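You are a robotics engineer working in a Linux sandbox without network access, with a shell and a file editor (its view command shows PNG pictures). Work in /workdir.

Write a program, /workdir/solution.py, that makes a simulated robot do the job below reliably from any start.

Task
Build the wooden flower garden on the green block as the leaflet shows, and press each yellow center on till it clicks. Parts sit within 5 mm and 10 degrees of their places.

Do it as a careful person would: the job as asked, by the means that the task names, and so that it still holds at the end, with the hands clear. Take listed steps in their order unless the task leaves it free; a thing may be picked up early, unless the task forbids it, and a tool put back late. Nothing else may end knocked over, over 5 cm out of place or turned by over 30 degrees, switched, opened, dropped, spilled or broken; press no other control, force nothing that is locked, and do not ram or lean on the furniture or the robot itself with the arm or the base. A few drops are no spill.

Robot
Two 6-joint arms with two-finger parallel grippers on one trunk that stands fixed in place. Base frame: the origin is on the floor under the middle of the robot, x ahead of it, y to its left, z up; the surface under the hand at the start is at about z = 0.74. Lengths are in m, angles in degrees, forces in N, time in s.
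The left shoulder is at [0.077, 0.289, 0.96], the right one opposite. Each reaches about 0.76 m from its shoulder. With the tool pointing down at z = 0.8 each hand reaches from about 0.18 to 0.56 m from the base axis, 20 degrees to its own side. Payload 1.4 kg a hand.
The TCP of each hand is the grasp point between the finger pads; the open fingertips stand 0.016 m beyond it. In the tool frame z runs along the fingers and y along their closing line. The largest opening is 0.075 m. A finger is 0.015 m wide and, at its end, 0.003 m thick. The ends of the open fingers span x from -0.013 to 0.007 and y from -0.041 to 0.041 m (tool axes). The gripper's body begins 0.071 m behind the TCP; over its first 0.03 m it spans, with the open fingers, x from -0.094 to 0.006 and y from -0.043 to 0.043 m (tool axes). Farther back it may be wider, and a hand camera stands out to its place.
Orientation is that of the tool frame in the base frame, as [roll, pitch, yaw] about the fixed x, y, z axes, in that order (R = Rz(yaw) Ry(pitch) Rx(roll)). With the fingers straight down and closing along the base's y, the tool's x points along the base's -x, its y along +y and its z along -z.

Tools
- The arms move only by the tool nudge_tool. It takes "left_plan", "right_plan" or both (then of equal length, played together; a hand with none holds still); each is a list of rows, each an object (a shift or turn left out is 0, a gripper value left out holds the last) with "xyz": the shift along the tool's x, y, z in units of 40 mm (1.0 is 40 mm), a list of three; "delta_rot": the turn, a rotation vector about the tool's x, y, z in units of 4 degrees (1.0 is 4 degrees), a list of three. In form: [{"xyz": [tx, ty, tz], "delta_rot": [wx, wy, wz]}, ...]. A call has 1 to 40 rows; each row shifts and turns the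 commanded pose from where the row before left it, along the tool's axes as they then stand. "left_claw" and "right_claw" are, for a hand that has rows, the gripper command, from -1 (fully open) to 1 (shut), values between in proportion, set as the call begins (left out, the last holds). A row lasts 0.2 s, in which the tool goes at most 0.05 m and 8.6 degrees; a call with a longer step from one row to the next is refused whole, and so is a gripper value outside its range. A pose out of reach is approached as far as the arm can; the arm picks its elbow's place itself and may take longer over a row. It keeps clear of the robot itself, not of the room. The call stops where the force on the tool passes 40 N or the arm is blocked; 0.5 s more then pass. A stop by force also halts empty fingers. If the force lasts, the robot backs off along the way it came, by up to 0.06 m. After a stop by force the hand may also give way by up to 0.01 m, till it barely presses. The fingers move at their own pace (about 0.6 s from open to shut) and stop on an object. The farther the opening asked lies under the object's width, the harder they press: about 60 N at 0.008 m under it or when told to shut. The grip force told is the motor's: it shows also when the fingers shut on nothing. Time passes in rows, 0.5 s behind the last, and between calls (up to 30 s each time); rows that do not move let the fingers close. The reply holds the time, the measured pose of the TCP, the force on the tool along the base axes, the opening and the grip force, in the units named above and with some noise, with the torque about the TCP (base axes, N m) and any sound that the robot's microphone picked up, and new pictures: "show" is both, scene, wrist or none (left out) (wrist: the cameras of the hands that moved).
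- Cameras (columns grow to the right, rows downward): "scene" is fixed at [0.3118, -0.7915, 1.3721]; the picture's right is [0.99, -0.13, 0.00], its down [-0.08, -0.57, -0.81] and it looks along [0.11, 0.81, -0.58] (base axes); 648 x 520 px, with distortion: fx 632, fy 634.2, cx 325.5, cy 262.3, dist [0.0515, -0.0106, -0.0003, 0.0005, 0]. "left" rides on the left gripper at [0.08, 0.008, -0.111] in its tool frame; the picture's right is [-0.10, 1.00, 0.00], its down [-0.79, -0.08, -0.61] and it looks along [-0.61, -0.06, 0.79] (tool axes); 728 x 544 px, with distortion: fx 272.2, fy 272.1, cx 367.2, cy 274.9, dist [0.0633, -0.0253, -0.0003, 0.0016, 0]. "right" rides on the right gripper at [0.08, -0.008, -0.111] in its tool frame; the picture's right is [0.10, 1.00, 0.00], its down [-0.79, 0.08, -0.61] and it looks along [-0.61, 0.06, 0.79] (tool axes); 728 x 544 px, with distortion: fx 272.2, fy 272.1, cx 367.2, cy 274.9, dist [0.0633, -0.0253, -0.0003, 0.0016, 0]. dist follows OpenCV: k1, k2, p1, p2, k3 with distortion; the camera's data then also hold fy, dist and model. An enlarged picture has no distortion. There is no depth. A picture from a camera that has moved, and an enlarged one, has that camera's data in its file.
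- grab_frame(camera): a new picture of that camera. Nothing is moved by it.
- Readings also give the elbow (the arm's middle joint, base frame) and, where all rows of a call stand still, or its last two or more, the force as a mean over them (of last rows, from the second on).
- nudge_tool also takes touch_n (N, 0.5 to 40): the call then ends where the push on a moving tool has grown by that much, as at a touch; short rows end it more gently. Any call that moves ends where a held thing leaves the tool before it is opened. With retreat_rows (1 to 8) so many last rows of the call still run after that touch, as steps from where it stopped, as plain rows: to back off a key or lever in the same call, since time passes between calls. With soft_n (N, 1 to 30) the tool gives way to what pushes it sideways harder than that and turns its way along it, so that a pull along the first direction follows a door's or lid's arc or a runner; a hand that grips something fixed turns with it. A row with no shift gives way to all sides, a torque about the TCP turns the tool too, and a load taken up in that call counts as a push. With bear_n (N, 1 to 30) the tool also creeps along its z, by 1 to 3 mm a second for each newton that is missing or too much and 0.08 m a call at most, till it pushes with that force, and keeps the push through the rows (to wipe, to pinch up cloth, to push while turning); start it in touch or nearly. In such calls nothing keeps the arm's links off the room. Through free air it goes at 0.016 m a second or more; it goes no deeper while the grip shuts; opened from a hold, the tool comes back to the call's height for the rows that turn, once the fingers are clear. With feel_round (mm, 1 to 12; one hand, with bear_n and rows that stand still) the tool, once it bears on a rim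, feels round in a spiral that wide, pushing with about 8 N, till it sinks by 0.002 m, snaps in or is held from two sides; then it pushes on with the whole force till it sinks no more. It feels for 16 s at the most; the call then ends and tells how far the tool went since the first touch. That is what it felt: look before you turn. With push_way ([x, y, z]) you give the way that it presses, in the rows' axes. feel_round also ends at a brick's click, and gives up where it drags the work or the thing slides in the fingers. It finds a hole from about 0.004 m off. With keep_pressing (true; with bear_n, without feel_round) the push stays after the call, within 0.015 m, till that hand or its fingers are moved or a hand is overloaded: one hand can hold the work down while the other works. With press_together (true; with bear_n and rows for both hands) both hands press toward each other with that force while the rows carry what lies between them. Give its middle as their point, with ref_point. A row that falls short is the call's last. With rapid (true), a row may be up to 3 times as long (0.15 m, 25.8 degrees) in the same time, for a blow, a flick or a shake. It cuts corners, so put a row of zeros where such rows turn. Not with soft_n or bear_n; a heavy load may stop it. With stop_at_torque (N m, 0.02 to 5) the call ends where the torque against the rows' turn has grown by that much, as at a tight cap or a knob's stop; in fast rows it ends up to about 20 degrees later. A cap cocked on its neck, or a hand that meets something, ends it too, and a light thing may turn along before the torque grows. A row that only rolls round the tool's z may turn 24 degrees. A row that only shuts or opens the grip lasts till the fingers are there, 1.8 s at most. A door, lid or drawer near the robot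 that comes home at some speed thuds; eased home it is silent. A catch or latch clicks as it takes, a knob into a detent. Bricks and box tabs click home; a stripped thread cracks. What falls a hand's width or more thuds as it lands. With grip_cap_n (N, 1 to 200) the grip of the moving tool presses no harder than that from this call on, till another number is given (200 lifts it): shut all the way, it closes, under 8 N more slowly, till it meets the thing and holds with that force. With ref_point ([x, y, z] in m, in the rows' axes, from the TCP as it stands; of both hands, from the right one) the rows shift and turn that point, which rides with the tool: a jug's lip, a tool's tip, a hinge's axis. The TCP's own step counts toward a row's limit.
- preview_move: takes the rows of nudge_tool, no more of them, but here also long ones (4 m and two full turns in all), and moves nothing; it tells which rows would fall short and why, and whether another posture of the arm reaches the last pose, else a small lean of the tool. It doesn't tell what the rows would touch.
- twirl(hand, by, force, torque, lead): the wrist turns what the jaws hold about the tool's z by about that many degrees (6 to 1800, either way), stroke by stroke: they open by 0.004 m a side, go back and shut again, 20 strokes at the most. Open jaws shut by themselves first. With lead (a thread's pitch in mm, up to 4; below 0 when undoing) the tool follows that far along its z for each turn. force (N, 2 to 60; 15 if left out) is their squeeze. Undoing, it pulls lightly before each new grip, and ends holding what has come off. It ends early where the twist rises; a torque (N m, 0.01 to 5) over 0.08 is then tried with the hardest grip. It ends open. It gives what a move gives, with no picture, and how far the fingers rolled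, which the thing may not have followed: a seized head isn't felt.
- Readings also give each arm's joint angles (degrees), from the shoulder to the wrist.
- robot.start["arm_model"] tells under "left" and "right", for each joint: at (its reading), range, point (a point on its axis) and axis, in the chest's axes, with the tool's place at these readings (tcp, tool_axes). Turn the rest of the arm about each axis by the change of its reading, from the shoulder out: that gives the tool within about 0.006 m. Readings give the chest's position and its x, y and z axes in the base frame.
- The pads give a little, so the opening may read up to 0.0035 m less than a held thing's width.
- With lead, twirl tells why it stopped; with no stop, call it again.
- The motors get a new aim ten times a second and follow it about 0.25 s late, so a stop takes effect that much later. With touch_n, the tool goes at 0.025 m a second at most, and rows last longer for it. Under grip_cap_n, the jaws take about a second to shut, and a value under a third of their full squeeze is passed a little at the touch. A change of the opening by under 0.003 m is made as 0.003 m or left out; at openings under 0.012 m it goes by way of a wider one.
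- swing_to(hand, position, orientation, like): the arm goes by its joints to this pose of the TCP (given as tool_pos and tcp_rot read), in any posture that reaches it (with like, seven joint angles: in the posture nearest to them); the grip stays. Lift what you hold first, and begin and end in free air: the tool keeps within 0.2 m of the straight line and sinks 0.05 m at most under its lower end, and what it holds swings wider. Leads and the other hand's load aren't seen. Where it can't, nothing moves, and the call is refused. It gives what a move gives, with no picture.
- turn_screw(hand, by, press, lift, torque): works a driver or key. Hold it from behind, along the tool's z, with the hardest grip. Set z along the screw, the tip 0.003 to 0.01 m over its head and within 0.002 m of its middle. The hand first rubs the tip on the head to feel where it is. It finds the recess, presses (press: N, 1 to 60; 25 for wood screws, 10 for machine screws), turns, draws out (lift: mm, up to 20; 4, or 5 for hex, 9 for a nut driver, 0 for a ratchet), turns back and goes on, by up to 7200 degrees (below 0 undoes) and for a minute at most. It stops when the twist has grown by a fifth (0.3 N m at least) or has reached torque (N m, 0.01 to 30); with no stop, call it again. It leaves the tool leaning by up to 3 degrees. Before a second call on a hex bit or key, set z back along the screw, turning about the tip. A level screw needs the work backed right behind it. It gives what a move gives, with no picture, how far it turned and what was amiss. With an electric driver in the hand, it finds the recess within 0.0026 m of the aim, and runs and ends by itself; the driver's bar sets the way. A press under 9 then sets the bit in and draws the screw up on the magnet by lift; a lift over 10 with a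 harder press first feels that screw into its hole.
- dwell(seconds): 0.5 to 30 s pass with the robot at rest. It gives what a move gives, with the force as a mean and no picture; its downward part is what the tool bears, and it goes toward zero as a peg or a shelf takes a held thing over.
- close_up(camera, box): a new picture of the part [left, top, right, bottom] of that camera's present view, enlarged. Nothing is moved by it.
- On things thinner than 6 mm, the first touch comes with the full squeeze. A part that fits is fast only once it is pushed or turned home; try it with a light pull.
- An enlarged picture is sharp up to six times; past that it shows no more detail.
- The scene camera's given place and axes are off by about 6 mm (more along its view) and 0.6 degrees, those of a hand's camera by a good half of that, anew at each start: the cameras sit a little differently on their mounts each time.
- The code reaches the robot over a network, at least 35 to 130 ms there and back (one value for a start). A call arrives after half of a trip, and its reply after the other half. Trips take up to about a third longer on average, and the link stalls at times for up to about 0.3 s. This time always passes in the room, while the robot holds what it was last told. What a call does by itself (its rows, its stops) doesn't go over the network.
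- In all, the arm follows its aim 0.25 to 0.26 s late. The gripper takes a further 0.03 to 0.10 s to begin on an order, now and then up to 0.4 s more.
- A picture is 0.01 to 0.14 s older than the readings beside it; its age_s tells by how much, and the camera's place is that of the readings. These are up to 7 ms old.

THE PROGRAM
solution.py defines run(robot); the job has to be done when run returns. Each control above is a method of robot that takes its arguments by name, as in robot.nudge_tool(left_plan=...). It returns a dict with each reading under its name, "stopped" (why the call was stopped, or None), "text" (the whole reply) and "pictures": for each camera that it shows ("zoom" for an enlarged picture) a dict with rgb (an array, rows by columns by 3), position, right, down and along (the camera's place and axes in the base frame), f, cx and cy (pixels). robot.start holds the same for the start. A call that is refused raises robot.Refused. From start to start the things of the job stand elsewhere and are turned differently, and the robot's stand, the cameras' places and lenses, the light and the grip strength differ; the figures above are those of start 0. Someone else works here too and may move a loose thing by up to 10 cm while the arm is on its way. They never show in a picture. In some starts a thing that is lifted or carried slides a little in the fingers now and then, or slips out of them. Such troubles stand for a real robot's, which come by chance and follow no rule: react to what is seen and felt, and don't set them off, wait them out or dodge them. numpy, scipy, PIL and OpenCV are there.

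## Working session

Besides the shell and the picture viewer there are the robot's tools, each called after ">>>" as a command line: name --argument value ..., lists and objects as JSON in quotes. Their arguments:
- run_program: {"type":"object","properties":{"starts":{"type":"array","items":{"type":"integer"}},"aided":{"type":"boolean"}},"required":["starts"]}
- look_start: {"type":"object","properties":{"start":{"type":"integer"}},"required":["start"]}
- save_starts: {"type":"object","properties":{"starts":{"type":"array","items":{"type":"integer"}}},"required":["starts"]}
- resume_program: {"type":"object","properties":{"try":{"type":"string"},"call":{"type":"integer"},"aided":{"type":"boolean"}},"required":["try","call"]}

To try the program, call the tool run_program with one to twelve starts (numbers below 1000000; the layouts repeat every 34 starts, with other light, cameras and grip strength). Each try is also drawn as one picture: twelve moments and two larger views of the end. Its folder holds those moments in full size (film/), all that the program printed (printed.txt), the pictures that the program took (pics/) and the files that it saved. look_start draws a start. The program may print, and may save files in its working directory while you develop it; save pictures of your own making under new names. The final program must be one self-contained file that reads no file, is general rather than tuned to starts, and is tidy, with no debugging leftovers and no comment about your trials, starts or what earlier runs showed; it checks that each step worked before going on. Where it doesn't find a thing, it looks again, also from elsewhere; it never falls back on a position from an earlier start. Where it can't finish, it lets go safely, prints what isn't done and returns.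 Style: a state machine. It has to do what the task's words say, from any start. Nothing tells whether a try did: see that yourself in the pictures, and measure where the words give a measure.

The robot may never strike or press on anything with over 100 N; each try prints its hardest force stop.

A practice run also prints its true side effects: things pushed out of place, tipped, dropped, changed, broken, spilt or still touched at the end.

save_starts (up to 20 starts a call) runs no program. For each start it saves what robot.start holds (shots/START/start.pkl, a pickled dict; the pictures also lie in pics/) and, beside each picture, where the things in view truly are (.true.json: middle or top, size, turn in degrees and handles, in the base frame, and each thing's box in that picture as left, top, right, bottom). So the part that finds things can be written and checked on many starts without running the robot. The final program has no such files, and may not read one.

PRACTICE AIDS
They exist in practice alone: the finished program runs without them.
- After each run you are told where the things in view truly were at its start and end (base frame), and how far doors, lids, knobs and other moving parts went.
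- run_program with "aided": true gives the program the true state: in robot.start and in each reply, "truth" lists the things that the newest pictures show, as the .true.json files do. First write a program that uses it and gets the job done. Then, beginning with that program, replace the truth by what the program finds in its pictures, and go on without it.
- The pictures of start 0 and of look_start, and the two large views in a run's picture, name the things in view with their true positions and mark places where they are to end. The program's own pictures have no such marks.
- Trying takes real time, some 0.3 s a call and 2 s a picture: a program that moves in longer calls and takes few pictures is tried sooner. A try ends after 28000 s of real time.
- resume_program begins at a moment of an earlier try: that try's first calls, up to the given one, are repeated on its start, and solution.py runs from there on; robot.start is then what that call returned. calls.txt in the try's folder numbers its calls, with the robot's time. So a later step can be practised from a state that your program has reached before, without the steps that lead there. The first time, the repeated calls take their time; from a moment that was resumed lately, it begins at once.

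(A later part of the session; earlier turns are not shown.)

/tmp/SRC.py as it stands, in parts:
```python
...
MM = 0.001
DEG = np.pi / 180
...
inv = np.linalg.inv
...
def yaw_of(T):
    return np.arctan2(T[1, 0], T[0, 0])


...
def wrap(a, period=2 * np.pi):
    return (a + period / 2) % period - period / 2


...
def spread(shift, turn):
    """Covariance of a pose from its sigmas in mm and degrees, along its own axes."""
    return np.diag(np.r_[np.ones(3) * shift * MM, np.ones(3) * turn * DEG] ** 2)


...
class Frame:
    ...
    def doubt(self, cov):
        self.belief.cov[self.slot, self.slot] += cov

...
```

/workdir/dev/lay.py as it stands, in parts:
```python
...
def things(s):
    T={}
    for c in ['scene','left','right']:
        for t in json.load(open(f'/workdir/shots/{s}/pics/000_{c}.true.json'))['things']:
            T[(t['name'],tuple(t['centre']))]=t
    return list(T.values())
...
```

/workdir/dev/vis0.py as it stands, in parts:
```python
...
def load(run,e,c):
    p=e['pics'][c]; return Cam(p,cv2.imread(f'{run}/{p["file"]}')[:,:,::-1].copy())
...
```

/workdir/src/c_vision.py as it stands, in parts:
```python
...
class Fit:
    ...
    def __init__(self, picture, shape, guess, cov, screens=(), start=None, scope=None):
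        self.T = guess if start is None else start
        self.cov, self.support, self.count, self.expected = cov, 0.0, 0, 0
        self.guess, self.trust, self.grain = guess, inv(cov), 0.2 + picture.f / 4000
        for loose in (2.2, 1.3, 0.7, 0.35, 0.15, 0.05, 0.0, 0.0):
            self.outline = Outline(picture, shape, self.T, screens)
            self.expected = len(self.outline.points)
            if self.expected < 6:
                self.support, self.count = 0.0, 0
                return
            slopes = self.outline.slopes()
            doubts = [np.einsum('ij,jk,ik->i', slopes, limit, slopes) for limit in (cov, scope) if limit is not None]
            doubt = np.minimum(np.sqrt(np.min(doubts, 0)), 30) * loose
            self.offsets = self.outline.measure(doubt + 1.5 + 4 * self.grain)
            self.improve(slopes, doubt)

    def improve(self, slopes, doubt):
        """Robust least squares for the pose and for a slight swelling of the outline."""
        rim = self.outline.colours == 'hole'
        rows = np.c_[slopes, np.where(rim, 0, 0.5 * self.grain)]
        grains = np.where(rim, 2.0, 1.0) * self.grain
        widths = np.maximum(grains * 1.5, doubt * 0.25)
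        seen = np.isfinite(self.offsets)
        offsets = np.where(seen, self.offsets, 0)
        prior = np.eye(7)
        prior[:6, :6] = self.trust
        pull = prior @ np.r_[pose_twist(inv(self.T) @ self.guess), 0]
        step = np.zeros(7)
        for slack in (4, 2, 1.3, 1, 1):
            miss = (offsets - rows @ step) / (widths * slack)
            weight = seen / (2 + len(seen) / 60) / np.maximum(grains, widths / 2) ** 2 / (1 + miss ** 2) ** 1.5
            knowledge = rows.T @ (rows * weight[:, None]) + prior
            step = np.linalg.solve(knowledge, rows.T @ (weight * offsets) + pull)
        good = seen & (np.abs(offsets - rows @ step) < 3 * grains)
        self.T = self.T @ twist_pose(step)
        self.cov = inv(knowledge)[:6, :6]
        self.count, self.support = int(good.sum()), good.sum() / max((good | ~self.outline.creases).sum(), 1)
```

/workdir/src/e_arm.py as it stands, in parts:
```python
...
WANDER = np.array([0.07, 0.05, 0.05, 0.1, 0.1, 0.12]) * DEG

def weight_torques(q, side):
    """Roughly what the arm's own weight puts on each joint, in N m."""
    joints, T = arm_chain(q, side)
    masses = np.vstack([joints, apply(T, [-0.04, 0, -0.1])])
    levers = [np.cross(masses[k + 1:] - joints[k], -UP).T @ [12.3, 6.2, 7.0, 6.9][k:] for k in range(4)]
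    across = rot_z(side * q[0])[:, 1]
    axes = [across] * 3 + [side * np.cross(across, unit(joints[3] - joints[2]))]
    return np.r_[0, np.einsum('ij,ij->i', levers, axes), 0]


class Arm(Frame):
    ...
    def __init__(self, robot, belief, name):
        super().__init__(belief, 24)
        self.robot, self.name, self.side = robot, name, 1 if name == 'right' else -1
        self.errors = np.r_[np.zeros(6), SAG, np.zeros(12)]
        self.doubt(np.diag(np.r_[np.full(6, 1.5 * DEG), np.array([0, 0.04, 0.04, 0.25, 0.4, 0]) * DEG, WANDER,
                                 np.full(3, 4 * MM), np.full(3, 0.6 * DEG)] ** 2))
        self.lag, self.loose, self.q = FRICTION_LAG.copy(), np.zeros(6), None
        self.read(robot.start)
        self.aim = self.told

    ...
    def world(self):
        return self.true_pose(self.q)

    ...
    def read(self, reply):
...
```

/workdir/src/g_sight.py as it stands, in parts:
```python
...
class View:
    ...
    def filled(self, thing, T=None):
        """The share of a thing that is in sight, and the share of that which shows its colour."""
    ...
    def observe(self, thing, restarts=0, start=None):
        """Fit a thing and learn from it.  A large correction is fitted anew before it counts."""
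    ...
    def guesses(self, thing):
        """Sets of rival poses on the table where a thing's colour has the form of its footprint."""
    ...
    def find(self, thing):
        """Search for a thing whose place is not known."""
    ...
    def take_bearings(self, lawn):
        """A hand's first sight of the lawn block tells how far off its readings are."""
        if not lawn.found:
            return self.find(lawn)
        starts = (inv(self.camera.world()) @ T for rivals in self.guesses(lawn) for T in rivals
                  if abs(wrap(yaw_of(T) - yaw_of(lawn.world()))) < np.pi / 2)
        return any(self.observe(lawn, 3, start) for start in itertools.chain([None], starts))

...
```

```bash
cd /workdir && cat src/f_things.py src/g_sight.py src/h_plan.py
```

```text
# --------------------------------------------------------------------------
# The things of the job
# --------------------------------------------------------------------------

LAWN_DEPTH, HOLDER_DEPTH = 20, 18
CELL = 2 * MM


class Rest:
    """A way in which a shape can lie on the table, and its coloured footprint from above."""

    def __init__(self, shape, colour, turn, symmetry):
        self.symmetry = symmetry
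        self.T = pose([0, 0, TABLE - (shape.points @ turn[2]).min()], turn)
        lumps = [apply(self.T, shape.points[lump]) for lump, own in zip(shape.lumps, shape.colours) if own == colour]
        corners = np.vstack(lumps)
        middle = (corners.min(0) + corners.max(0)) / 2
        self.T[:2, 3] -= middle[:2]
        self.height = (middle[2] + corners[:, 2].max()) / 2
        self.lumps = [(lump - middle)[:, :2] for lump in lumps]
        self.reach = max(norm(lump, axis=1).max() for lump in self.lumps)
        steps = int(np.ceil(2 * np.pi / symmetry * self.reach / (7 * MM)))
        self.yaws = np.arange(steps) * 2 * np.pi / symmetry / steps

    @functools.lru_cache(maxsize=None)
    def stamp(self, yaw):
        """A filter that answers 1 where the colour fills the footprint and not the band around it."""
        half = int(self.reach / CELL) + 7
        inside = np.zeros((2 * half + 1, 2 * half + 1), np.uint8)
        for lump in self.lumps:
            cells = lump @ rot_z(yaw)[:2, :2].T / CELL + half
            cv2.fillConvexPoly(inside, cv2.convexHull(np.int32(cells[:, ::-1] * 8)), 1, shift=3)
        away = cv2.distanceTransform(1 - inside, cv2.DIST_L2, 3)
        band = (away > 2) & (away < 6)
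        return np.float32(inside / inside.sum() - band / band.sum())


class Kind:
    """What things of a kind share.  Symmetry is the number of equal turns about the upright axis.

    A hold is the place of the finger pads (mm), the hand's heading (degrees) and the width (mm).
    """

    def __init__(self, shape, colour, symmetry, holds=(), lying=(), stands=True):
        self.shape, self.colour, self.symmetry, self.holds = shape, colour, symmetry, holds
        self.support = 0.5 if colour in ('wood', 'white') else 0.68
        self.rests = [Rest(shape, colour, np.eye(3), symmetry)] * stands
        self.rests += [Rest(shape, colour, turn, 1) for turn in lying]


ROUND = 24
KINDS = {
    'lawn': Kind(LAWN, 'lawn', 1),
    'holder': Kind(HOLDER, 'wood', 1),
    'fence': Kind(fence_shape(), 'white', 2, [((x, 0, 47), 0, 6) for x in (-54, -36, -18, 0, 18)], stands=False),
    'toadstool': Kind(TOADSTOOL, 'red', ROUND, [((0, 0, 36), 0, 32)]),
    'leaf': Kind(leaf_shape(), 'green', 2, [((0, 0, 8), 90, 60), ((-17, 0, 8), 0, 20), ((17, 0, 8), 0, 20)]),
    'center': Kind(CENTER, 'yellow', ROUND, [((0, 0, 8), 0, 19)]),
    **{name + ' stem': Kind(stem_shape(height), 'green', ROUND, [((0, 0, height - 36), 0, 8)], stands=False)
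       for name, height in STEM_HEIGHTS.items()},
    **{colour + ' blossom': Kind(blossom_shape(colour), colour, 6, [((0, 0, 8), 90, 55)])
       for colour in ('pink', 'purple', 'red')},
}


class Thing(Frame):
    """A block or part.  Its parent is the hand or thing that carries it; on the table it has none."""

    def __init__(self, belief, name):
        super().__init__(belief)
        self.name, self.kind, self.shape = name, KINDS[name], KINDS[name].shape
        self.eyes, self.placed, self.packed = [], False, name in HOLDER_PLACES

    @property
    def found(self):
        return bool(self.eyes) and (not isinstance(self.parent, Thing) or self.parent.found)

    @property
    def certain(self):
        """Seen from two places well apart, which rules out a likeness printed on the leaflet."""
        return self.found and (self.parent is not None or norm(np.ptp(self.eyes, axis=0)) > 0.04)

    def lay(self, T, shift=60, turn=25):
        """Believe it to lie on the table at T, give or take so many mm and degrees."""
        lever = carry(pose(T[:3, 3] - apply(T, self.shape.middle), T[:3, :3]))
        self.put(None, T, lever @ spread([shift, shift, 0.3], [0.15, 0.15, turn]) @ lever.T)

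    def cloud(self):
        return apply(self.world(), self.shape.cloud)

# --------------------------------------------------------------------------
# Seeing: keeping the belief in step with the pictures
# --------------------------------------------------------------------------

SEARCH_GRID = np.stack(np.meshgrid(np.arange(0.14, 0.76, CELL), np.arange(-0.66, 0.46, CELL), 0, indexing='ij'),
                       -1)[:, :, 0]


def peaks(answers, least, apart):
    """The cells of the highest few answers."""
    for _ in range(4):
        row, column = np.unravel_index(answers.argmax(), answers.shape)
        if answers[row, column] < least:
            return
        yield row, column
        cv2.circle(answers, (int(column), int(row)), int(apart / CELL) + 2, 0, -1)


class Hand(Arm):
    """An arm with its camera, whose true mount is found from how the fingers show."""

    def __init__(self, robot, belief, name):
        super().__init__(robot, belief, name)
        picture = Picture(robot.start['pictures'][name])
        self.camera, self.has_bearings = Frame(belief), False
        self.camera.put(self, inv(self.told) @ picture.told, spread(3, 0.35))
        guess, cov, _ = belief.relation(self.camera, self)
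        palm = Shape('dark', [box((-99, 9), (-70, 70), (-100, -42))])
        fit = Fit(picture, finger_shape(round(self.opening / MM), False), guess, cov, [(palm, guess)])
        if fit.support > 0.5:
            belief.learn(self.camera, self, fit)

    @property
    def shape(self):
        return finger_shape(round(self.opening / MM), True)


class View:
    """One picture of a hand's camera, held against the believed things."""

    def __init__(self, hand, data, things):
        self.hand, self.picture, self.things = hand, Picture(data), things
        self.belief, self.camera = hand.belief, hand.camera

    def screens(self, thing):
        back = inv(self.camera.world())
        others = [other for other in self.things if other.found and other is not thing]
        return [(other.shape, back @ other.world()) for other in (self.hand, *others)]

    def sees(self, points, screens):
        """Which points of the camera's frame are in the picture and behind no screen."""
        free = self.picture.shows(self.picture.project(points)) & (points[:, 2] > 0.02)
        for screen, place in screens:
            back = inv(place)
            free[free] = ~screen.hides(back[:3, 3], apply(back, points[free]), 0.5 * MM)
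        return free

    def filled(self, thing, T=None):
        """The share of a thing that is in sight, and the share of that which shows its colour."""
        T = inv(self.camera.world()) @ thing.world() if T is None else T
        points = apply(T, thing.shape.core(thing.kind.colour))
        free = self.sees(points + unit(points) * -4 * MM, self.screens(thing))
        if not free.any():
            return 0.0, 0.0
        columns, rows = np.int32(self.picture.project(points[free]) + 0.5).T
        return free.mean(), self.picture.mask(thing.kind.colour)[rows, columns].mean()

    def fit(self, thing, restarts=0, start=None):
        """The best fit of a thing near where it is believed to be, or near a start.  None if it is poor."""
        guess, cov, _ = self.belief.relation(self.camera, thing)
        scope = None if start is None else spread(3 + 40 * thing.shape.radius, 4)
        screens, dice = self.screens(thing), np.random.default_rng(0)
        best = Fit(self.picture, thing.shape, guess, cov, screens, start, scope)
        for _ in range(restarts):
            if 0.25 < best.support < 0.95:
                start = best.T @ twist_pose(dice.multivariate_normal(np.zeros(6), best.cov * 100))
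                other = Fit(self.picture, thing.shape, guess, cov, screens, start, best.cov * 400)
                best = max(best, other, key=lambda fit: fit.count)
        change = pose_twist(inv(guess) @ best.T)
        good = best.support > thing.kind.support and best.count >= 9 and change @ inv(cov) @ change < 45
        return best if good else None

    def observe(self, thing, restarts=0, start=None):
        """Fit a thing and learn from it.  A large correction is fitted anew before it counts."""
        fit = self.fit(thing, restarts, start)
        if fit and norm(pose_twist(inv(fit.guess) @ fit.T)[3:5]) > 1.5 * DEG:
            self.belief.learn(self.camera, thing, fit, for_good=False)
            fit = self.fit(thing, restarts, fit.T) or fit
        if fit:
            self.belief.learn(self.camera, thing, fit)
            thing.eyes.append(self.camera.world()[:3, 3])
        return fit

    def guesses(self, thing):
        """Sets of rival poses on the table where a thing's colour has the form of its footprint."""
        picture, back = self.picture, inv(self.camera.world())
        mask = np.float32(picture.mask(thing.kind.colour))
        for other in self.things:
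            if other.found and other is not thing and other.kind.colour == thing.kind.colour:
                pixels = picture.project(apply(back @ other.world(), other.shape.points))
                for lump in other.shape.lumps:
                    cv2.fillConvexPoly(mask, cv2.convexHull(np.int32(np.clip(pixels[lump], -3000, 3000))), 0)
        for rest in thing.kind.rests:
            grid = apply(back, SEARCH_GRID + rest.height * UP)
            above = cv2.remap(mask, np.float32(picture.project(grid)), None, cv2.INTER_LINEAR) * (grid[..., 2] > 0.03)
            answers = np.array([cv2.filter2D(above, -1, rest.stamp(yaw), borderType=cv2.BORDER_CONSTANT)
                                for yaw in rest.yaws])
            for cell in peaks(answers.max(0), 0.42 if thing.name != 'holder' else 0.3, rest.reach):
                yaw = rest.yaws[answers[:, cell[0], cell[1]].argmax()]
                yield [pose(SEARCH_GRID[cell], rot_z(yaw + flip)) @ rest.T
                       for flip in ((0, np.pi) if rest.symmetry == 1 else (0,))]

    def merit(self, thing, fit):
        """How well the picture bears a fit out.  The holder is known best by the stems that stand in it."""
        stems = [other.name for other in self.things if other.packed and 'stem' in other.name]
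        if not fit or thing.name != 'holder' or not stems:
            return fit.count * fit.support if fit else 0
        posts = [(*HOLDER_PLACES[name], z) for name in stems for z in range(6, 50, 4)]
        pixels = self.picture.project(apply(fit.T, np.array(posts) * MM))
        columns, rows = np.int32(pixels[self.picture.shows(pixels)] + 0.5).T
        return fit.count * (self.picture.mask('green')[rows, columns].sum() / len(posts) - 0.3)

    def find(self, thing):
        """Search for a thing whose place is not known."""
        back, holder = inv(self.camera.world()), self.things[1]
        if thing.packed and holder.found:
            play = spread(0.6, [1.2, 0.3, 0.5] if thing.name == 'fence' else 2.5)
            thing.put(holder, at_mm(*HOLDER_PLACES[thing.name], -HOLDER_DEPTH), play)
            if self.filled(thing)[1] > 0.3 and self.observe(thing, 2):
                return True
        for rivals in self.guesses(thing):
            fits = []
            for T in rivals:
                thing.lay(T)
                fits.append(self.fit(thing, 3, back @ T))
            merits = [self.merit(thing, fit) for fit in fits]
            best = np.argmax(merits)
            if merits[best] > 0:
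                sight, coloured = self.filled(thing, fits[best].T)
                thing.lay(rivals[best])
                if sight > 0.6 and coloured > thing.kind.support - 0.15 and self.observe(thing, 0, fits[best].T):
                    return True
        return False

    def take_bearings(self, lawn):
        """A hand's first sight of the lawn block tells how far off its readings are."""
        if not lawn.found:
            return self.find(lawn)
        starts = (inv(self.camera.world()) @ T for rivals in self.guesses(lawn) for T in rivals
                  if abs(wrap(yaw_of(T) - yaw_of(lawn.world()))) < np.pi / 2)
        return any(self.observe(lawn, 3, start) for start in itertools.chain([None], starts))

    def review(self):
        """Check every thing that is not in a hand or in its place, and search for the missing."""
        lawn = self.things[0]
        if not self.hand.has_bearings:
            self.hand.has_bearings = self.take_bearings(lawn)
            if not self.hand.has_bearings:
                return
        loose = [thing for thing in self.things if not thing.placed and not isinstance(thing.parent, Hand)]
        for thing in loose:
            if thing.found and not self.observe(thing, 2 * (thing is lawn)):
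                sight, coloured = self.filled(thing)
                if sight > 0.6 and coloured < 0.3 or sight > 0.8 and not thing.certain:
                    thing.eyes = []
        for thing in loose:
            if not thing.found:
                self.find(thing)

# --------------------------------------------------------------------------
# Planning: grips, ways through the air, and spots to set a part down between
# --------------------------------------------------------------------------

PAD = 10 * MM
LEANS = np.array([0, 8, 15, 22, 29, 35]) * DEG
NEVER = 1000.0


class Grip:
    """The tool's pose T in a part's frame."""

    def __init__(self, pads, heading, width, lean):
        turn = tool_turn(heading * DEG, lean)
        self.T = pose(np.array(pads) * MM - turn[:, 2] * PAD, turn)
        self.width, self.lean = width * MM, lean
        self.wide = min(self.width + 18 * MM, FULL_OPENING)
        self.slack = min(self.width + 9 * MM, FULL_OPENING)


def equal_poses(thing, T):
    count = thing.kind.symmetry
    return [T @ pose(turn=rot_z(2 * np.pi * k / count)) for k in range(count)]


class Space:
    """The room a hand has among some things, given as clouds of points.

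    The leaflet leans back somewhere behind the parts and is not measured, so
    reaching past the far edge of the ground that they cover counts as a risk.
    """

    def __init__(self, clouds, ground):
        self.points = np.vstack([[0, 0, 0], *clouds])
        self.lanes = np.arange(-0.8, 0.8, 0.02)
        aside = np.maximum(np.abs(self.lanes[:, None] - ground[:, 1]) - 0.06, 0)
        self.edge = (ground[:, 0] - 0.3 * aside).max(1)

    def gap(self, shape, T):
        return min(shape.gap(apply(inv(T), self.points)), TRUNK.gap(apply(T, shape.corners)))

    def overreach(self, shape, T):
        x, y, z = apply(T, shape.corners).T
        return max((x - np.interp(y, self.lanes, self.edge) - 0.35 * (z - TABLE)).max(), 0)

    def cost(self, hand, T, opening, rise):
        """How awkward it is to come straight down to T from that far above."""
        shape, error = finger_shape(round(opening / MM), True), hand.told @ inv(hand.world())
        postures = [inverse(error @ shifted(T, up * UP), hand.side) for up in (0, rise)]
        room = min(map(leeway, postures))
        if room < 3 * DEG:
            return NEVER
        above_tips = shape.corners[shape.corners[:, 2] < 0]
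        gap = min(apply(T, above_tips)[:, 2].min() - TABLE,
                  *(self.gap(shape, shifted(T, up * UP)) for up in np.linspace(0, rise, 3)))
        if gap < 2 * MM:
            return NEVER
        twisted = (postures[0][4] - np.pi / 2) ** 2 + 0.2 * postures[0][5] ** 2
        return (6 * np.exp(-room / (9 * DEG)) + 8 * np.exp(-gap / (5 * MM)) + twisted
                + (self.overreach(shape, T) / (20 * MM)) ** 2)

    def best(self, hand, poses, opening, rise):
        return min(((self.cost(hand, T, opening, rise), T) for T in poses), key=lambda entry: entry[0])

    def route(self, hand, goal, load):
        """Postures that lead to the goal posture over everything, or None."""
        error = inv(hand.told) @ hand.world()
        solids = [(hand.shape, error)] + ([(load.shape, error @ load.local)] if load else [])

        def room(q):
            T = forward(q, hand.side)
            gap = min(min(self.gap(shape, T @ at), apply(T @ at, shape.corners)[:, 2].min() - TABLE)
                      for shape, at in solids)
            return gap, self.overreach(hand.shape, T @ error)

        def leg(a, b, ends):
            start, end = forward(a, hand.side), forward(b, hand.side)
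            length = norm(start[:3, 3] - end[:3, 3]) + 0.12 * np.abs(a - b).max()
            risk = 0.0
            for q in np.linspace(a, b, int(length / 0.012) + 3)[1:]:
                gap, over = room(q)
                place = forward(q, hand.side)[:3, 3]
                least = min(0.016, *(near - 0.002 + 0.1 * norm(place - at) for at, near, _ in ends))
                if gap < least:
                    return NEVER
                risk = max(risk, 8 * (0.03 - gap) * (least == 0.016), 8 * (over - max(far for *_, far in ends)))
            return length + risk

        def stations(q):
            T = forward(q, hand.side)
            inward = unit((shoulder(hand.side) - T[:3, 3]) * [1, 1, 0])
            raised = [inverse(shifted(T, up * UP + back * inward), hand.side)
                      for up in (0.04, 0.09, 0.14, 0.19, 0.25, 0.31) for back in (0, 0.06, 0.14) if back < up]
            return [q] + [station for station in raised if leeway(station) > 2 * DEG]

        ends = [(forward(q, hand.side)[:3, 3], *room(q)) for q in (hand.q, goal)]
        outs, ins = ([(leg(station, q, ends) if station is not q else 0, station) for station in stations(q)]
                     for q in (hand.q, goal))
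        best, path = NEVER, None
        for (out, a), (back, b) in sorted(itertools.product(outs, ins), key=lambda pair: pair[0][0] + pair[1][0]):
            if out + back + 0.12 * np.abs(a - b).max() < best:
                cost = out + back + leg(a, b, ends)
                if cost < best:
                    best, path = cost, [a] * (a is not hand.q) + [b] * (b is not goal) + [goal]
        return path
```

```bash
cd /workdir && cat dev/det1.py dev/det.sh dev/devlib.py dev/xlib.py dev/e6.py dev/mk.sh dev/lay.py; ls runs
```

```text
from devlib import *
from lay import things
class R: pass
NAMES=['lawn','holder','long stem','middling stem','short stem','fence','pink blossom','purple blossom','red blossom','toadstool','leaf','leaf','leaf','center','center','center']
TN={'fence':'picket fence','lawn':'lawn block','holder':'stem block','toadstool':'wooden toadstool','leaf':'leaf pair','center':'flower center'}
def data(run,e,h): p=dict(e['pics'][h]); p['rgb']=cv2.imread(f'{run}/{p["file"]}')[:,:,::-1]; return p
def survey(s,hook=None):
    run=f'runs/010_start{s}'; L=pickle.load(open(run+'/log.pkl','rb'))
    r=R(); r.start=dict(L[0],pictures={h:data(run,L[0],h) for h in('left','right')})
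    B=Belief(); H={h:Hand(r,B,h) for h in('right','left')}; TH=[Thing(B,n) for n in NAMES]; hist=[]
    for e in L[1:]:
        for h in H:
            if h+'_plan' in e['kw']:
                H[h].read(e)
                if h in e['pics']:
                    v=View(H[h],data(run,e,h),TH); v.review(); hist.append(''.join('.?#'[int(t.found)+int(t.certain)] for t in TH))
                    if hook: hook(v)
    return B,H,TH,hist
if __name__=='__main__':
  for s in map(int,sys.argv[1:]):
    t0=time.time(); B,H,TH,hist=survey(s)
    TR=things(s); out=[]; lw=[x for x in TR if x['name']=='lawn block'][0]; G=pose([*lw['centre'][:2],.766],rot_z(lw['yaw']*DEG))@inv(TH[0].world())
    for t in TH:
        if not t.certain: out.append(t.name[:3]+':-'); continue
        c=[x for x in TR if x['name']==TN.get(t.name,t.name)]
        if not c: continue
        W=G@t.world()@pose(t.shape.middle); x=min(c,key=lambda x:norm(x['centre'][:2]-W[:2,3])); d=norm(x['centre'][:2]-W[:2,3])/MM; a=abs(wrap(yaw_of(W)-x['yaw']*DEG,2*np.pi/t.kind.symmetry)/DEG)*(t.kind.symmetry<9)
        if d>3 or a>2: out.append('%s:%.0f/%.0f'%(t.name[:3],d,a))
    print(s,'%.0fs'%(time.time()-t0),'gauge %.0f %.1f'%(norm(lw['centre'][:2]-TH[0].world()[:2,3])/MM,yaw_of(G)/DEG),' '.join(out),'\n    ',' '.join(hist))
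export OMP_NUM_THREADS=1; python3 dev/det1.py 0 1 5 7 8 10 > /tmp/a.txt 2>&1 &  python3 dev/det1.py 13 16 17 20 26 33 > /tmp/b.txt 2>&1; wait; cat /tmp/a.txt /tmp/b.txt
import sys,pickle,json,glob,os,time; sys.path.insert(0,'/workdir/dev')
_src=''.join(open(f).read() for f in sorted(glob.glob('/workdir/src/*.py')))
open('/tmp/SRC.py','w').write(_src)
exec(compile(_src,'/tmp/SRC.py','exec'),globals())
from tile import tile
from scipy.optimize import least_squares
np.set_printoptions(precision=2,suppress=True,linewidth=170,sign=' ',floatmode='fixed')
def pic(run,e,c=None):
    p=dict(e['pics'][c] if c else next(iter(e['pics'].values()))); p['rgb']=cv2.imread(f'{run}/{p["file"]}')[:,:,::-1]; return Picture(p)
def vec(T): x=pose_twist(T); return np.r_[x[:3]/MM,x[3:]/DEG]
def sig(c): s=np.sqrt(np.diag(c)); return np.r_[s[:3]/MM,s[3:]/DEG]
def rp(e,h='right'): return pose(e[h+'_tool_pos'],Rotation.from_euler('xyz',e[h+'_tcp_rot'],degrees=True).as_matrix())
def draw(P,items=(),fits=(),scale=1,crop=None):
    im=np.uint8(P.rgb[:,:,::-1]).copy()
    if scale!=1: im=cv2.resize(im,None,fx=scale,fy=scale,interpolation=cv2.INTER_CUBIC)
    S=lambda p:tuple(np.int32(np.round(((np.asarray(p)+.5)*scale-.5)*16)).tolist())
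    for sh,T in items:
        for p in Outline(P,sh,T).pixels: cv2.circle(im,S(p),6,(255,255,0),-1,16,4)
    for f in fits:
        if f.expected<6: continue
        o=f.outline
        for p,n,d in zip(o.pixels,o.normals,f.offsets):
            if np.isfinite(d): cv2.line(im,S(p),S(p+n*d*5),(0,0,255) if abs(d)>3*f.grain else (255,255,0),1,16,4)
            else: cv2.circle(im,S(p),14,(255,0,255),-1,16,4)
    if crop is not None: l,t,r,b=[max(0,int(v*scale)) for v in crop]; im=im[t:b,l:r]
    return im
import sys,pickle,time,os
LOG=[]
class Spy:
    """dev wrapper: logs all calls (pictures as files)"""
    def __init__(s,robot): s.r=robot; s.start=robot.start; s.Refused=robot.Refused; s.tag=''; s.note('start',{},robot.start)
    def note(s,name,k,r):
        e={a:b for a,b in r.items() if a!='pictures'}
        e['pics']={c:dict(p) for c,p in r.get('pictures',{}).items()}
        for c,p in e['pics'].items():
            p['file']=f'i{len(LOG):03d}_{c}.png'; cv2.imwrite(p['file'],p.pop('rgb')[:,:,::-1],[16,1])
        e.update(call=name,kw=k,tag=s.tag,extra={}); LOG.append(e)
    def dump(s): pickle.dump(LOG,open('log.pkl','wb'))
    def __getattr__(s,name):
        def f(**k):
            r=getattr(s.r,name)(**k); s.note(name,k,r); return r
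        return f
def truth(reply):
    T={}
    for t in reply.get('truth',[]): T.setdefault(t['name'],[]).append(t)
    return T
np.set_printoptions(precision=2,suppress=True,linewidth=170,sign=' ',floatmode='fixed')
def vec(T): x=pose_twist(T); return np.r_[x[:3]/MM,x[3:]/DEG]
def sig(c): s=np.sqrt(np.abs(np.diag(c))); return np.r_[s[:3]/MM,s[3:]/DEG]
VANT={'right':[(.30,-.14,1.02,0,12),(.30,-.40,1.04,0,12),(.36,-.24,1.04,-35,20),(.40,-.05,1.02,15,22),(.40,-.20,1.03,0,24)],
      'left':[(.30,.14,1.02,0,12),(.38,.05,1.02,-15,22),(.38,.24,1.02,0,20)]}
def run(robot):
    R=Spy(robot)
    try:
        B=Belief(); A={h:Arm(R,B,h) for h in('right','left')}
        park=lambda a:a.follow([inverse(pose([.24,-.38*a.side,1.06],tool_turn(0,10*DEG)),a.side)])
        def up(a): a.follow([inverse(shifted(a.told,[-.02,0,1.03-a.told[2,3]]),a.side)])
        up(A['right']); up(A['left']); park(A['left'])
        for h,a in A.items():
            for x,y,z,hd,ln in VANT[h]:
                R.tag='view'; a.follow([inverse(pose([x,y,z],tool_turn(hd*DEG,ln*DEG)),a.side)],show='wrist')
            R.tag=''; park(a)
    finally: R.dump()
#!/bin/sh
cd /workdir; cat src/*.py dev/xlib.py "$@" > solution.py
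import pickle, json, numpy as np, cv2
def things(s):
    T={}
    for c in ['scene','left','right']:
        for t in json.load(open(f'/workdir/shots/{s}/pics/000_{c}.true.json'))['things']:
            T[(t['name'],tuple(t['centre']))]=t
    return list(T.values())
if __name__=='__main__':
    names=set()
    tiles=[]
    for s in range(34):
        T=things(s)
        im=np.full((330,300,3),255,np.uint8)
        def P(x,y): return (int(150-(y+0.1)*300*1.0),int(290-x*300))
        for b in (0.3,-0.3):
            cv2.circle(im,P(0.06,b),4,(0,0,0),-1); cv2.circle(im,P(0.06,b),int(0.49*300),(200,200,200),1)
        for t in T:
            names.add((t['name'],tuple(t['size'])))
            col={'law':(60,200,120),'lea':(0,100,0),'pin':(200,150,255),'pur':(200,0,130),'red':(0,0,255),'flo':(0,200,255),'woo':(100,100,100),'pic':(150,150,150),'ste':(60,130,200)}.get(t['name'][:3],(0,80,0))
            a=np.radians(t['yaw']); u=np.array([np.cos(a),np.sin(a)]); v=np.array([-u[1],u[0]])
            c=np.array(t['centre'][:2]); w,h=t['size'][:2]
            pts=np.array([P(*(c+i*u*w/2+j*v*h/2)) for i,j in[(1,1),(1,-1),(-1,-1),(-1,1)]])
            if t['name'] in('lawn block','stem block') or 'holder' in t['name']: cv2.polylines(im,[pts],True,col,1)
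            else: cv2.fillPoly(im,[pts],col)
            if t['name']=='lawn block': cv2.circle(im,P(*(c+0.078*u+0.028*v)),2,(0,0,0),-1);cv2.line(im,P(*(c-0.09*u-0.03*v)),P(*(c+0.03*u-0.03*v)),(0,0,0))
        cv2.putText(im,str(s),(5,20),0,0.7,(0,0,0),2)
        tiles.append(im[50:])
        far=[(t['name'],round(float(np.hypot(t['centre'][0]-0.06,t['centre'][1]+0.3)),2),round(float(np.hypot(t['centre'][0]-0.06,t['centre'][1]-0.3)),2)) for t in T]
        print(s,[f for f in far if min(f[1:])>0.5], 'near',[f[:2] for f in far if f[1]<0.24], 'Lonly',sum(f[1]>0.5 and f[2]<f[1] for f in far))
    print(sorted(names))
    tiles+= [tiles[0]*0]*2
    cv2.imwrite('dev/t1.png',np.vstack([np.hstack(tiles[i*6:i*6+6]) for i in range(6)]))
002_start1
004_start2
005_start2
006_start2
007_start0
007_start28
007_start4
007_start9
008_start0
008_start9
009_start0
010_start0
010_start1
010_start10
010_start13
010_start16
010_start17
010_start20
010_start26
010_start33
010_start5
010_start7
010_start8
```

View /workdir/start0/pics/000_scene.png

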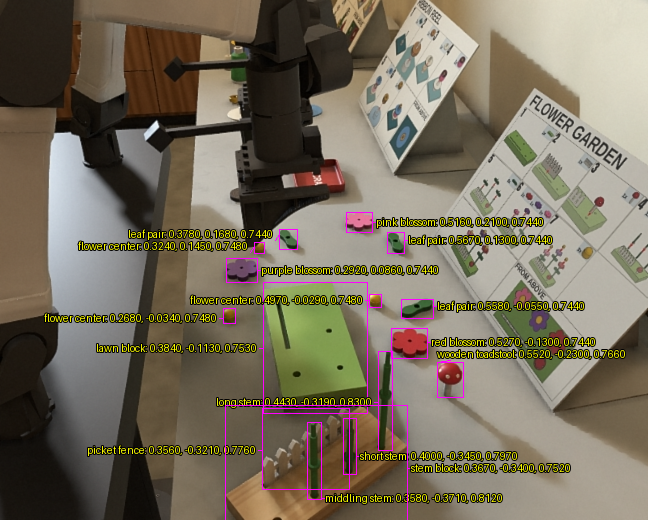

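```bash
cd /workdir && python3 - <<'EOF'
import re
p='src/e_arm.py'; s=open(p).read()
s=s.replace('''        self.doubt(np.diag(np.r_[np.full(6, 1.5 * DEG), np.array([0, 0.04, 0.04, 0.25, 0.4, 0]) * DEG, WANDER,
                                 np.full(3, 4 * MM), np.full(3, 0.6 * DEG)] ** 2))''','''        self.doubt(ARM_DOUBT)''')
s=s.replace('''* DEG


def weight_torques''','''* DEG
ARM_DOUBT = np.diag(np.r_[np.array([1.5, 1.5, 1.5, 2.2, 2.2, 2.2, 0, 0.04, 0.04, 0.25, 0.4, 0]) * DEG, WANDER,
                          np.full(3, 4 * MM), np.full(3, 0.6 * DEG)] ** 2)


def weight_torques''')
open(p,'w').write(s)
p='src/g_sight.py'; s=open(p).read()
a=s.index('    def take_bearings')
s=s[:a]+'''    def take_bearings(self, lawn):
        """The lawn block tells how far off a hand's readings are.  False if this picture cannot be trusted."""
        if not lawn.found:
            return self.find(lawn)
        if self.observe(lawn, 2):
            return True
        if self.hand.has_bearings and self.filled(lawn)[0] < 0.5:
            return True
        for rivals in self.guesses(lawn):
            T = min(rivals, key=lambda T: abs(wrap(yaw_of(T) - yaw_of(lawn.world()))))
            start = inv(self.camera.world()) @ T
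            for _ in range(2):
                if self.observe(lawn, 3, start):
                    return True
                self.hand.doubt(ARM_DOUBT / 10)
                lawn.doubt(spread([40, 40, 0], [0, 0, 15]))
        return False

    def review(self):
        """Check every thing that is not in a hand or in its place, and search for the missing."""
        if not self.take_bearings(self.things[0]):
            return
        self.hand.has_bearings = True
        loose = [thing for thing in self.things[1:] if not thing.placed and not isinstance(thing.parent, Hand)]
        for thing in loose:
            if thing.found and not self.observe(thing):
                sight, coloured = self.filled(thing)
                if sight > 0.6 and coloured < 0.3 or sight > 0.8 and not thing.certain:
                    thing.eyes = []
        for thing in loose:
            if not thing.found:
                self.find(thing)
'''
open(p,'w').write(s)
p='src/c_vision.py'; s=open(p).read()
s=s.replace('''            self.improve(slopes, doubt)

    def improve(self, slopes, doubt):''','''            self.improve(slopes, doubt, 1 if loose else self.support ** 3)

    def improve(self, slopes, doubt, faith):''')
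s=s.replace("weight = seen / (2 + len(seen) / 60)","weight = faith * seen / (2 + len(seen) / 60)")
open(p,'w').write(s)
EOF
sh dev/det.sh
```

```text
0 13s gauge 10 0.4  
     ??####???.?????? #######?#.?###?# #######?#??###?# #######?######?# #######?######?# ################ ################ ################
1 21s gauge 2 1.5 hol:- lon:- mid:- sho:- fen:- lea:- lea:- 
     ................ ?.....???.?..??? #.....#?????.##? #.....##????.##? #.....##??#?.##? #.....###?#??### #.....#####??### #.....#####??###
5 11s gauge 13 -3.2 pin:4/0 pur:3/0 lea:4/0 lea:3/0 cen:3/0 cen:4/0 
     ??####?????????? #######?##?####? #######?##?####? ################ ################ ################ ################ ################
7 13s gauge 4 1.5 red:3/1 
     ??####??..?????? ########??#####? #########?###### #########?###### #########?###### ################ ################ ################
8 14s gauge 8 0.6 cen:3/0 
     ?.....?.?.??.??? #?###.#?#.##?#?# #########?####?# ################ ################ ################ ################ ################
10 13s gauge 17 -0.2 pin:3/0 lea:- 
     ??.#.#??..??.??? ####.###?.#?.#?# #########.#?.#?# #########?##.### #########.##.### #########?##?### ############?### ############?###
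13 18s gauge 24 0.9 toa:- lea:3/1 
     ?.....???.?????. #?###.###.#?.?#? #########.#???#? #########.###?## #########?###?## #########.###### #########?###### #########?######
16 13s gauge 12 1.2 lea:3/0 cen:3/0 
     ??####???.??.??? #########?##?#?# ##############?# ################ ################ ################ ################ ################
17 11s gauge 6 1.7  
     ??####?????????? ##########?##### ##########?##### ################ ################ ################ ################ ################
20 13s gauge 5 0.9  
     ?.....?????????. #?.############? ##.############? ##.############? ###############? ################ ################ ################
26 12s gauge 8 -0.3 pin:3/0 cen:3/0 
     ??####?????????? ##########?#?#?# ##########?###?# ##############?# ##############?# ################ ################ ################
33 13s gauge 10 -1.7 pin:4/1 lea:- cen:- 
     ??####??????.??. ######?####?.##. ######?####?.##. ############.##. ############.##. ############?##. ############?##. ############?##.
```

```bash
cd /workdir && for d in runs/010_*; do echo $d $(stat -c %y $d/i000_left.png | cut -c12-19) $(stat -c %y $d/log.pkl | cut -c12-19) $(tail -1 $d/calls.txt | cut -c1-60); done; ls runs/010_start0 runs/010_start0/pics | head -50; head -5 runs/010_start0/calls.txt | cut -c1-200; cat dev/e4.py; cat dev/e5.py | head -30
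```

```text
runs/010_start0 09:15:06 09:16:01 13 26.6 s nudge_tool
runs/010_start1 09:14:17 09:15:21 13 28.8 s nudge_tool
runs/010_start10 09:14:11 09:15:15 13 28.8 s nudge_tool
runs/010_start13 09:15:07 09:16:05 13 29.6 s nudge_tool
runs/010_start16 09:14:14 09:15:19 13 27.6 s nudge_tool
runs/010_start17 09:14:12 09:15:19 13 29.0 s nudge_tool
runs/010_start20 09:13:35 09:14:31 13 29.4 s nudge_tool
runs/010_start26 09:13:34 09:14:29 13 29.2 s nudge_tool
runs/010_start33 09:13:35 09:14:21 13 26.9 s nudge_tool
runs/010_start5 09:13:35 09:14:26 13 28.1 s nudge_tool
runs/010_start7 09:15:05 09:16:02 13 29.0 s nudge_tool
runs/010_start8 09:15:05 09:16:05 13 28.3 s nudge_tool
runs/010_start0:
calls.txt
film
film.png
i000_left.png
i000_right.png
i000_scene.png
i004_right.png
i005_right.png
i006_right.png
i007_right.png
i008_right.png
i010_left.png
i011_left.png
i012_left.png
log.pkl
pics
printed.txt
solution.py

runs/010_start0/pics:
000_left.json
000_left.png
000_right.json
000_right.png
000_scene.json
000_scene.png
005_right.json
005_right.png
006_right.json
006_right.png
007_right.json
007_right.png
009_right.json
009_right.png
010_right.json
010_right.png
013_left.json
013_left.png
014_left.json
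014_left.png
015_left.json
015_left.png
1 1.3 s nudge_tool
2 2.4 s nudge_tool
3 5.2 s nudge_tool
4 6.6 s nudge_tool
5 9.0 s nudge_tool
def run(robot):
    R=Spy(robot)
    try: exp(R)
    finally: R.dump()
def exp(R):
    B=Belief(); A={h:Arm(R,B,h) for h in('right','left')}; a=A['right']
    rng=np.random.default_rng(1)
    A['left'].follow([inverse(pose([.24,.36,1.05],tool_turn(0,10*DEG)),-1)])
    def err(T): return (a.told[:3,3]-T[:3,3])/MM
    a.follow([inverse(pose([.33,-.1,.96],tool_turn(0,0)),1)])
    for k in range(12):
        T=pose([rng.uniform(.28,.42),rng.uniform(-.14,-.03),rng.uniform(.82,.93)],tool_turn(rng.uniform(-.3,1.2),rng.uniform(0,.35))); q=inverse(T,1)
        mode=k%3; stride=(.004,.01,.004)[mode]
        back=inverse(shifted(T,[0,0,.014]),1); d=q-back
        d=np.where(np.abs(d)<.5*DEG,np.where(np.abs(d)>.1*DEG,np.sign(d),[1,1,1,1,1,1])*.5*DEG,d)
        out=[]
        if mode<2:
            for i in range(5):
                a.follow([q-1.3*d]); a.follow([q],stride=stride); out.append(err(T))
        else:
            a.follow([q-1.3*d]); a.follow([q],stride=stride); out.append(err(T)); c=q+FRICTION_LAG.mean(0); w=(FRICTION_LAG[1]-FRICTION_LAG[0])/2
            for i in range(4):
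                amps=np.linspace(1.7,.5,9)*(-1)**np.arange(9)
                a.send([forward(c+m*w*[1,1,-1,1,-1,1],1) for m in np.r_[np.repeat(amps,2),0]],still=1); out.append(err(T)); c=c+.8*(q-a.q)
        T0=a.told; dn=[]
        for dz in(3,7,14):
            g=inverse(shifted(T0,[0,0,-dz*MM]),1); a.follow([g],stride=.003); dn.append(err(shifted(T0,[0,0,-dz*MM])))
        print(mode,' '.join('%5.1f%5.1f%5.1f |'%tuple(o) for o in out),'DOWN',' '.join('%5.1f%5.1f%5.1f |'%tuple(o) for o in dn))
    p=shifted(a.told,[0,0,.02]); e=Rotation.from_matrix(p[:3,:3]).as_euler('xyz',degrees=True)
    r=R.swing_to(hand='right',position=p[:3,3].tolist(),orientation=e.tolist()); a.read(r); print('swing',(a.q-inverse(p,1))/DEG,r['time']-LOG[-2]['time'],r['text'][-300:])
    r=R.preview_move(right_plan=[{'xyz':[0,0,-1]},{'xyz':[9,0,0]}]); print({k:v for k,v in r.items()})
    r=R.grab_frame(camera='right'); print(list(r))
def run(robot):
    B=Belief(); A={h:Arm(robot,B,h) for h in('right','left')}
    rng=np.random.default_rng(1); out=[]
    for h,o in(('right','left'),('left','right')):
        A[o].follow([inverse(pose([.24,-.36*A[o].side,1.05],tool_turn(0,10*DEG)),A[o].side)])
        a=A[h]; a.follow([inverse(pose([.36,-.15*a.side,.98],tool_turn(0.3*a.side,15*DEG)),a.side)])
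        k=0
        while k<(260 if h=='right' else 60):
            p=np.array([rng.uniform(.13,.42),a.side*rng.uniform(-.4,.3),rng.uniform(.755,1.05)])
            d=p-shoulder(a.side); T=pose(p,tool_turn(np.arctan2(d[1],d[0])+rng.uniform(-110,110)*DEG,rng.uniform(-20,45)*DEG)); q=inverse(T,a.side)
            if q is None or (q<JOINT_LOW+.03).any() or (q>JOINT_HIGH-.03).any() or q[2]<.4: continue
            if q[0]<45*DEG and p[0]>.25 and rng.random()<.8: continue
            k+=1; rows=[]; at=a.aim; q0=inverse(at,a.side)
            for s in np.linspace(0,1,9)[1:]:
                n=forward(q0+(q-q0)*s,a.side); st=pose_twist(inv(at)@n); at=n
                rows.append({'xyz':(st[:3]/.04).tolist(),'delta_rot':(st[3:]/(4*DEG)).tolist()})
            r=robot.preview_move(**{h+'_plan':rows}); out.append((a.side,q,q0,r['text']))
    pickle.dump(out,open('probe.pkl','wb'))
```

```bash
cd /workdir && python3 - <<'EOF'
import sys; sys.path.insert(0,'dev')
from lay import things
for t in things(0): print(t)
EOF
python3 - <<'EOF'
import json
j=json.load(open('/workdir/shots/0/pics/000_scene.true.json')); print([k for k in j]); print({k:v for k,v in j.items() if k!='things'})
EOF
```

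```text
{'name': 'lawn block', 'centre': [0.384, -0.113, 0.753], 'size': [0.23, 0.11, 0.026], 'yaw': -87.0, 'tilt': 0, 'foot_top_z': [0.74, 0.766], 'box': [252, 155, 465, 254]}
{'name': 'short stem', 'centre': [0.4, -0.345, 0.797], 'size': [0.014, 0.014, 0.103], 'yaw': -149.0, 'tilt': 0, 'foot_top_z': [0.746, 0.849], 'box': [104, 204, 164, 251]}
{'name': 'leaf pair', 'centre': [0.567, 0.13, 0.744], 'size': [0.06, 0.02, 0.009], 'yaw': 92.0, 'tilt': 0, 'foot_top_z': [0.74, 0.749]}
{'name': 'pink blossom', 'centre': [0.516, 0.21, 0.744], 'size': [0.055, 0.05, 0.009], 'yaw': -164.0, 'tilt': 0, 'foot_top_z': [0.74, 0.749], 'box': [529, 283, 567, 311]}
{'name': 'long stem', 'centre': [0.443, -0.319, 0.83], 'size': [0.014, 0.014, 0.168], 'yaw': -149.0, 'tilt': 0, 'foot_top_z': [0.746, 0.914], 'box': [108, 237, 198, 337]}
{'name': 'leaf pair', 'centre': [0.378, 0.168, 0.744], 'size': [0.06, 0.02, 0.009], 'yaw': 109.0, 'tilt': 0, 'foot_top_z': [0.74, 0.749], 'box': [545, 210, 600, 232]}
{'name': 'purple blossom', 'centre': [0.292, 0.086, 0.744], 'size': [0.055, 0.05, 0.009], 'yaw': -86.0, 'tilt': 0, 'foot_top_z': [0.74, 0.749], 'box': [519, 116, 577, 170]}
{'name': 'middling stem', 'centre': [0.358, -0.371, 0.812], 'size': [0.014, 0.014, 0.133], 'yaw': -149.0, 'tilt': 0, 'foot_top_z': [0.746, 0.879], 'box': [11, 164, 123, 226]}
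{'name': 'leaf pair', 'centre': [0.558, -0.055, 0.744], 'size': [0.06, 0.02, 0.009], 'yaw': 23.0, 'tilt': 0, 'foot_top_z': [0.74, 0.749], 'box': [375, 291, 392, 317]}
{'name': 'red blossom', 'centre': [0.527, -0.13, 0.744], 'size': [0.055, 0.05, 0.009], 'yaw': 14.0, 'tilt': 0, 'foot_top_z': [0.74, 0.749], 'box': [323, 274, 357, 303]}
{'name': 'picket fence', 'centre': [0.356, -0.321, 0.776], 'size': [0.12, 0.006, 0.06], 'yaw': -149.0, 'tilt': 0, 'foot_top_z': [0.746, 0.806], 'box': [84, 113, 213, 234]}
{'name': 'wooden toadstool', 'centre': [0.552, -0.23, 0.766], 'size': [0.032, 0.032, 0.052], 'yaw': -2.0, 'tilt': 0, 'foot_top_z': [0.74, 0.792]}
{'name': 'flower center', 'centre': [0.268, -0.034, 0.748], 'size': [0.019, 0.019, 0.017], 'yaw': 86.0, 'tilt': 0, 'foot_top_z': [0.74, 0.757], 'box': [436, 97, 457, 121]}
{'name': 'flower center', 'centre': [0.497, -0.029, 0.748], 'size': [0.019, 0.019, 0.017], 'yaw': 60.0, 'tilt': 0, 'foot_top_z': [0.74, 0.757], 'box': [399, 272, 412, 286]}
{'name': 'flower center', 'centre': [0.324, 0.145, 0.748], 'size': [0.019, 0.019, 0.017], 'yaw': 16.0, 'tilt': 0, 'foot_top_z': [0.74, 0.757], 'box': [569, 170, 593, 190]}
{'name': 'stem block', 'centre': [0.367, -0.34, 0.752], 'size': [0.2, 0.08, 0.024], 'yaw': -149.0, 'tilt': 0, 'foot_top_z': [0.74, 0.764], 'box': [27, 55, 252, 260]}
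['time_s', 'things']
{'time_s': 0.0}
```

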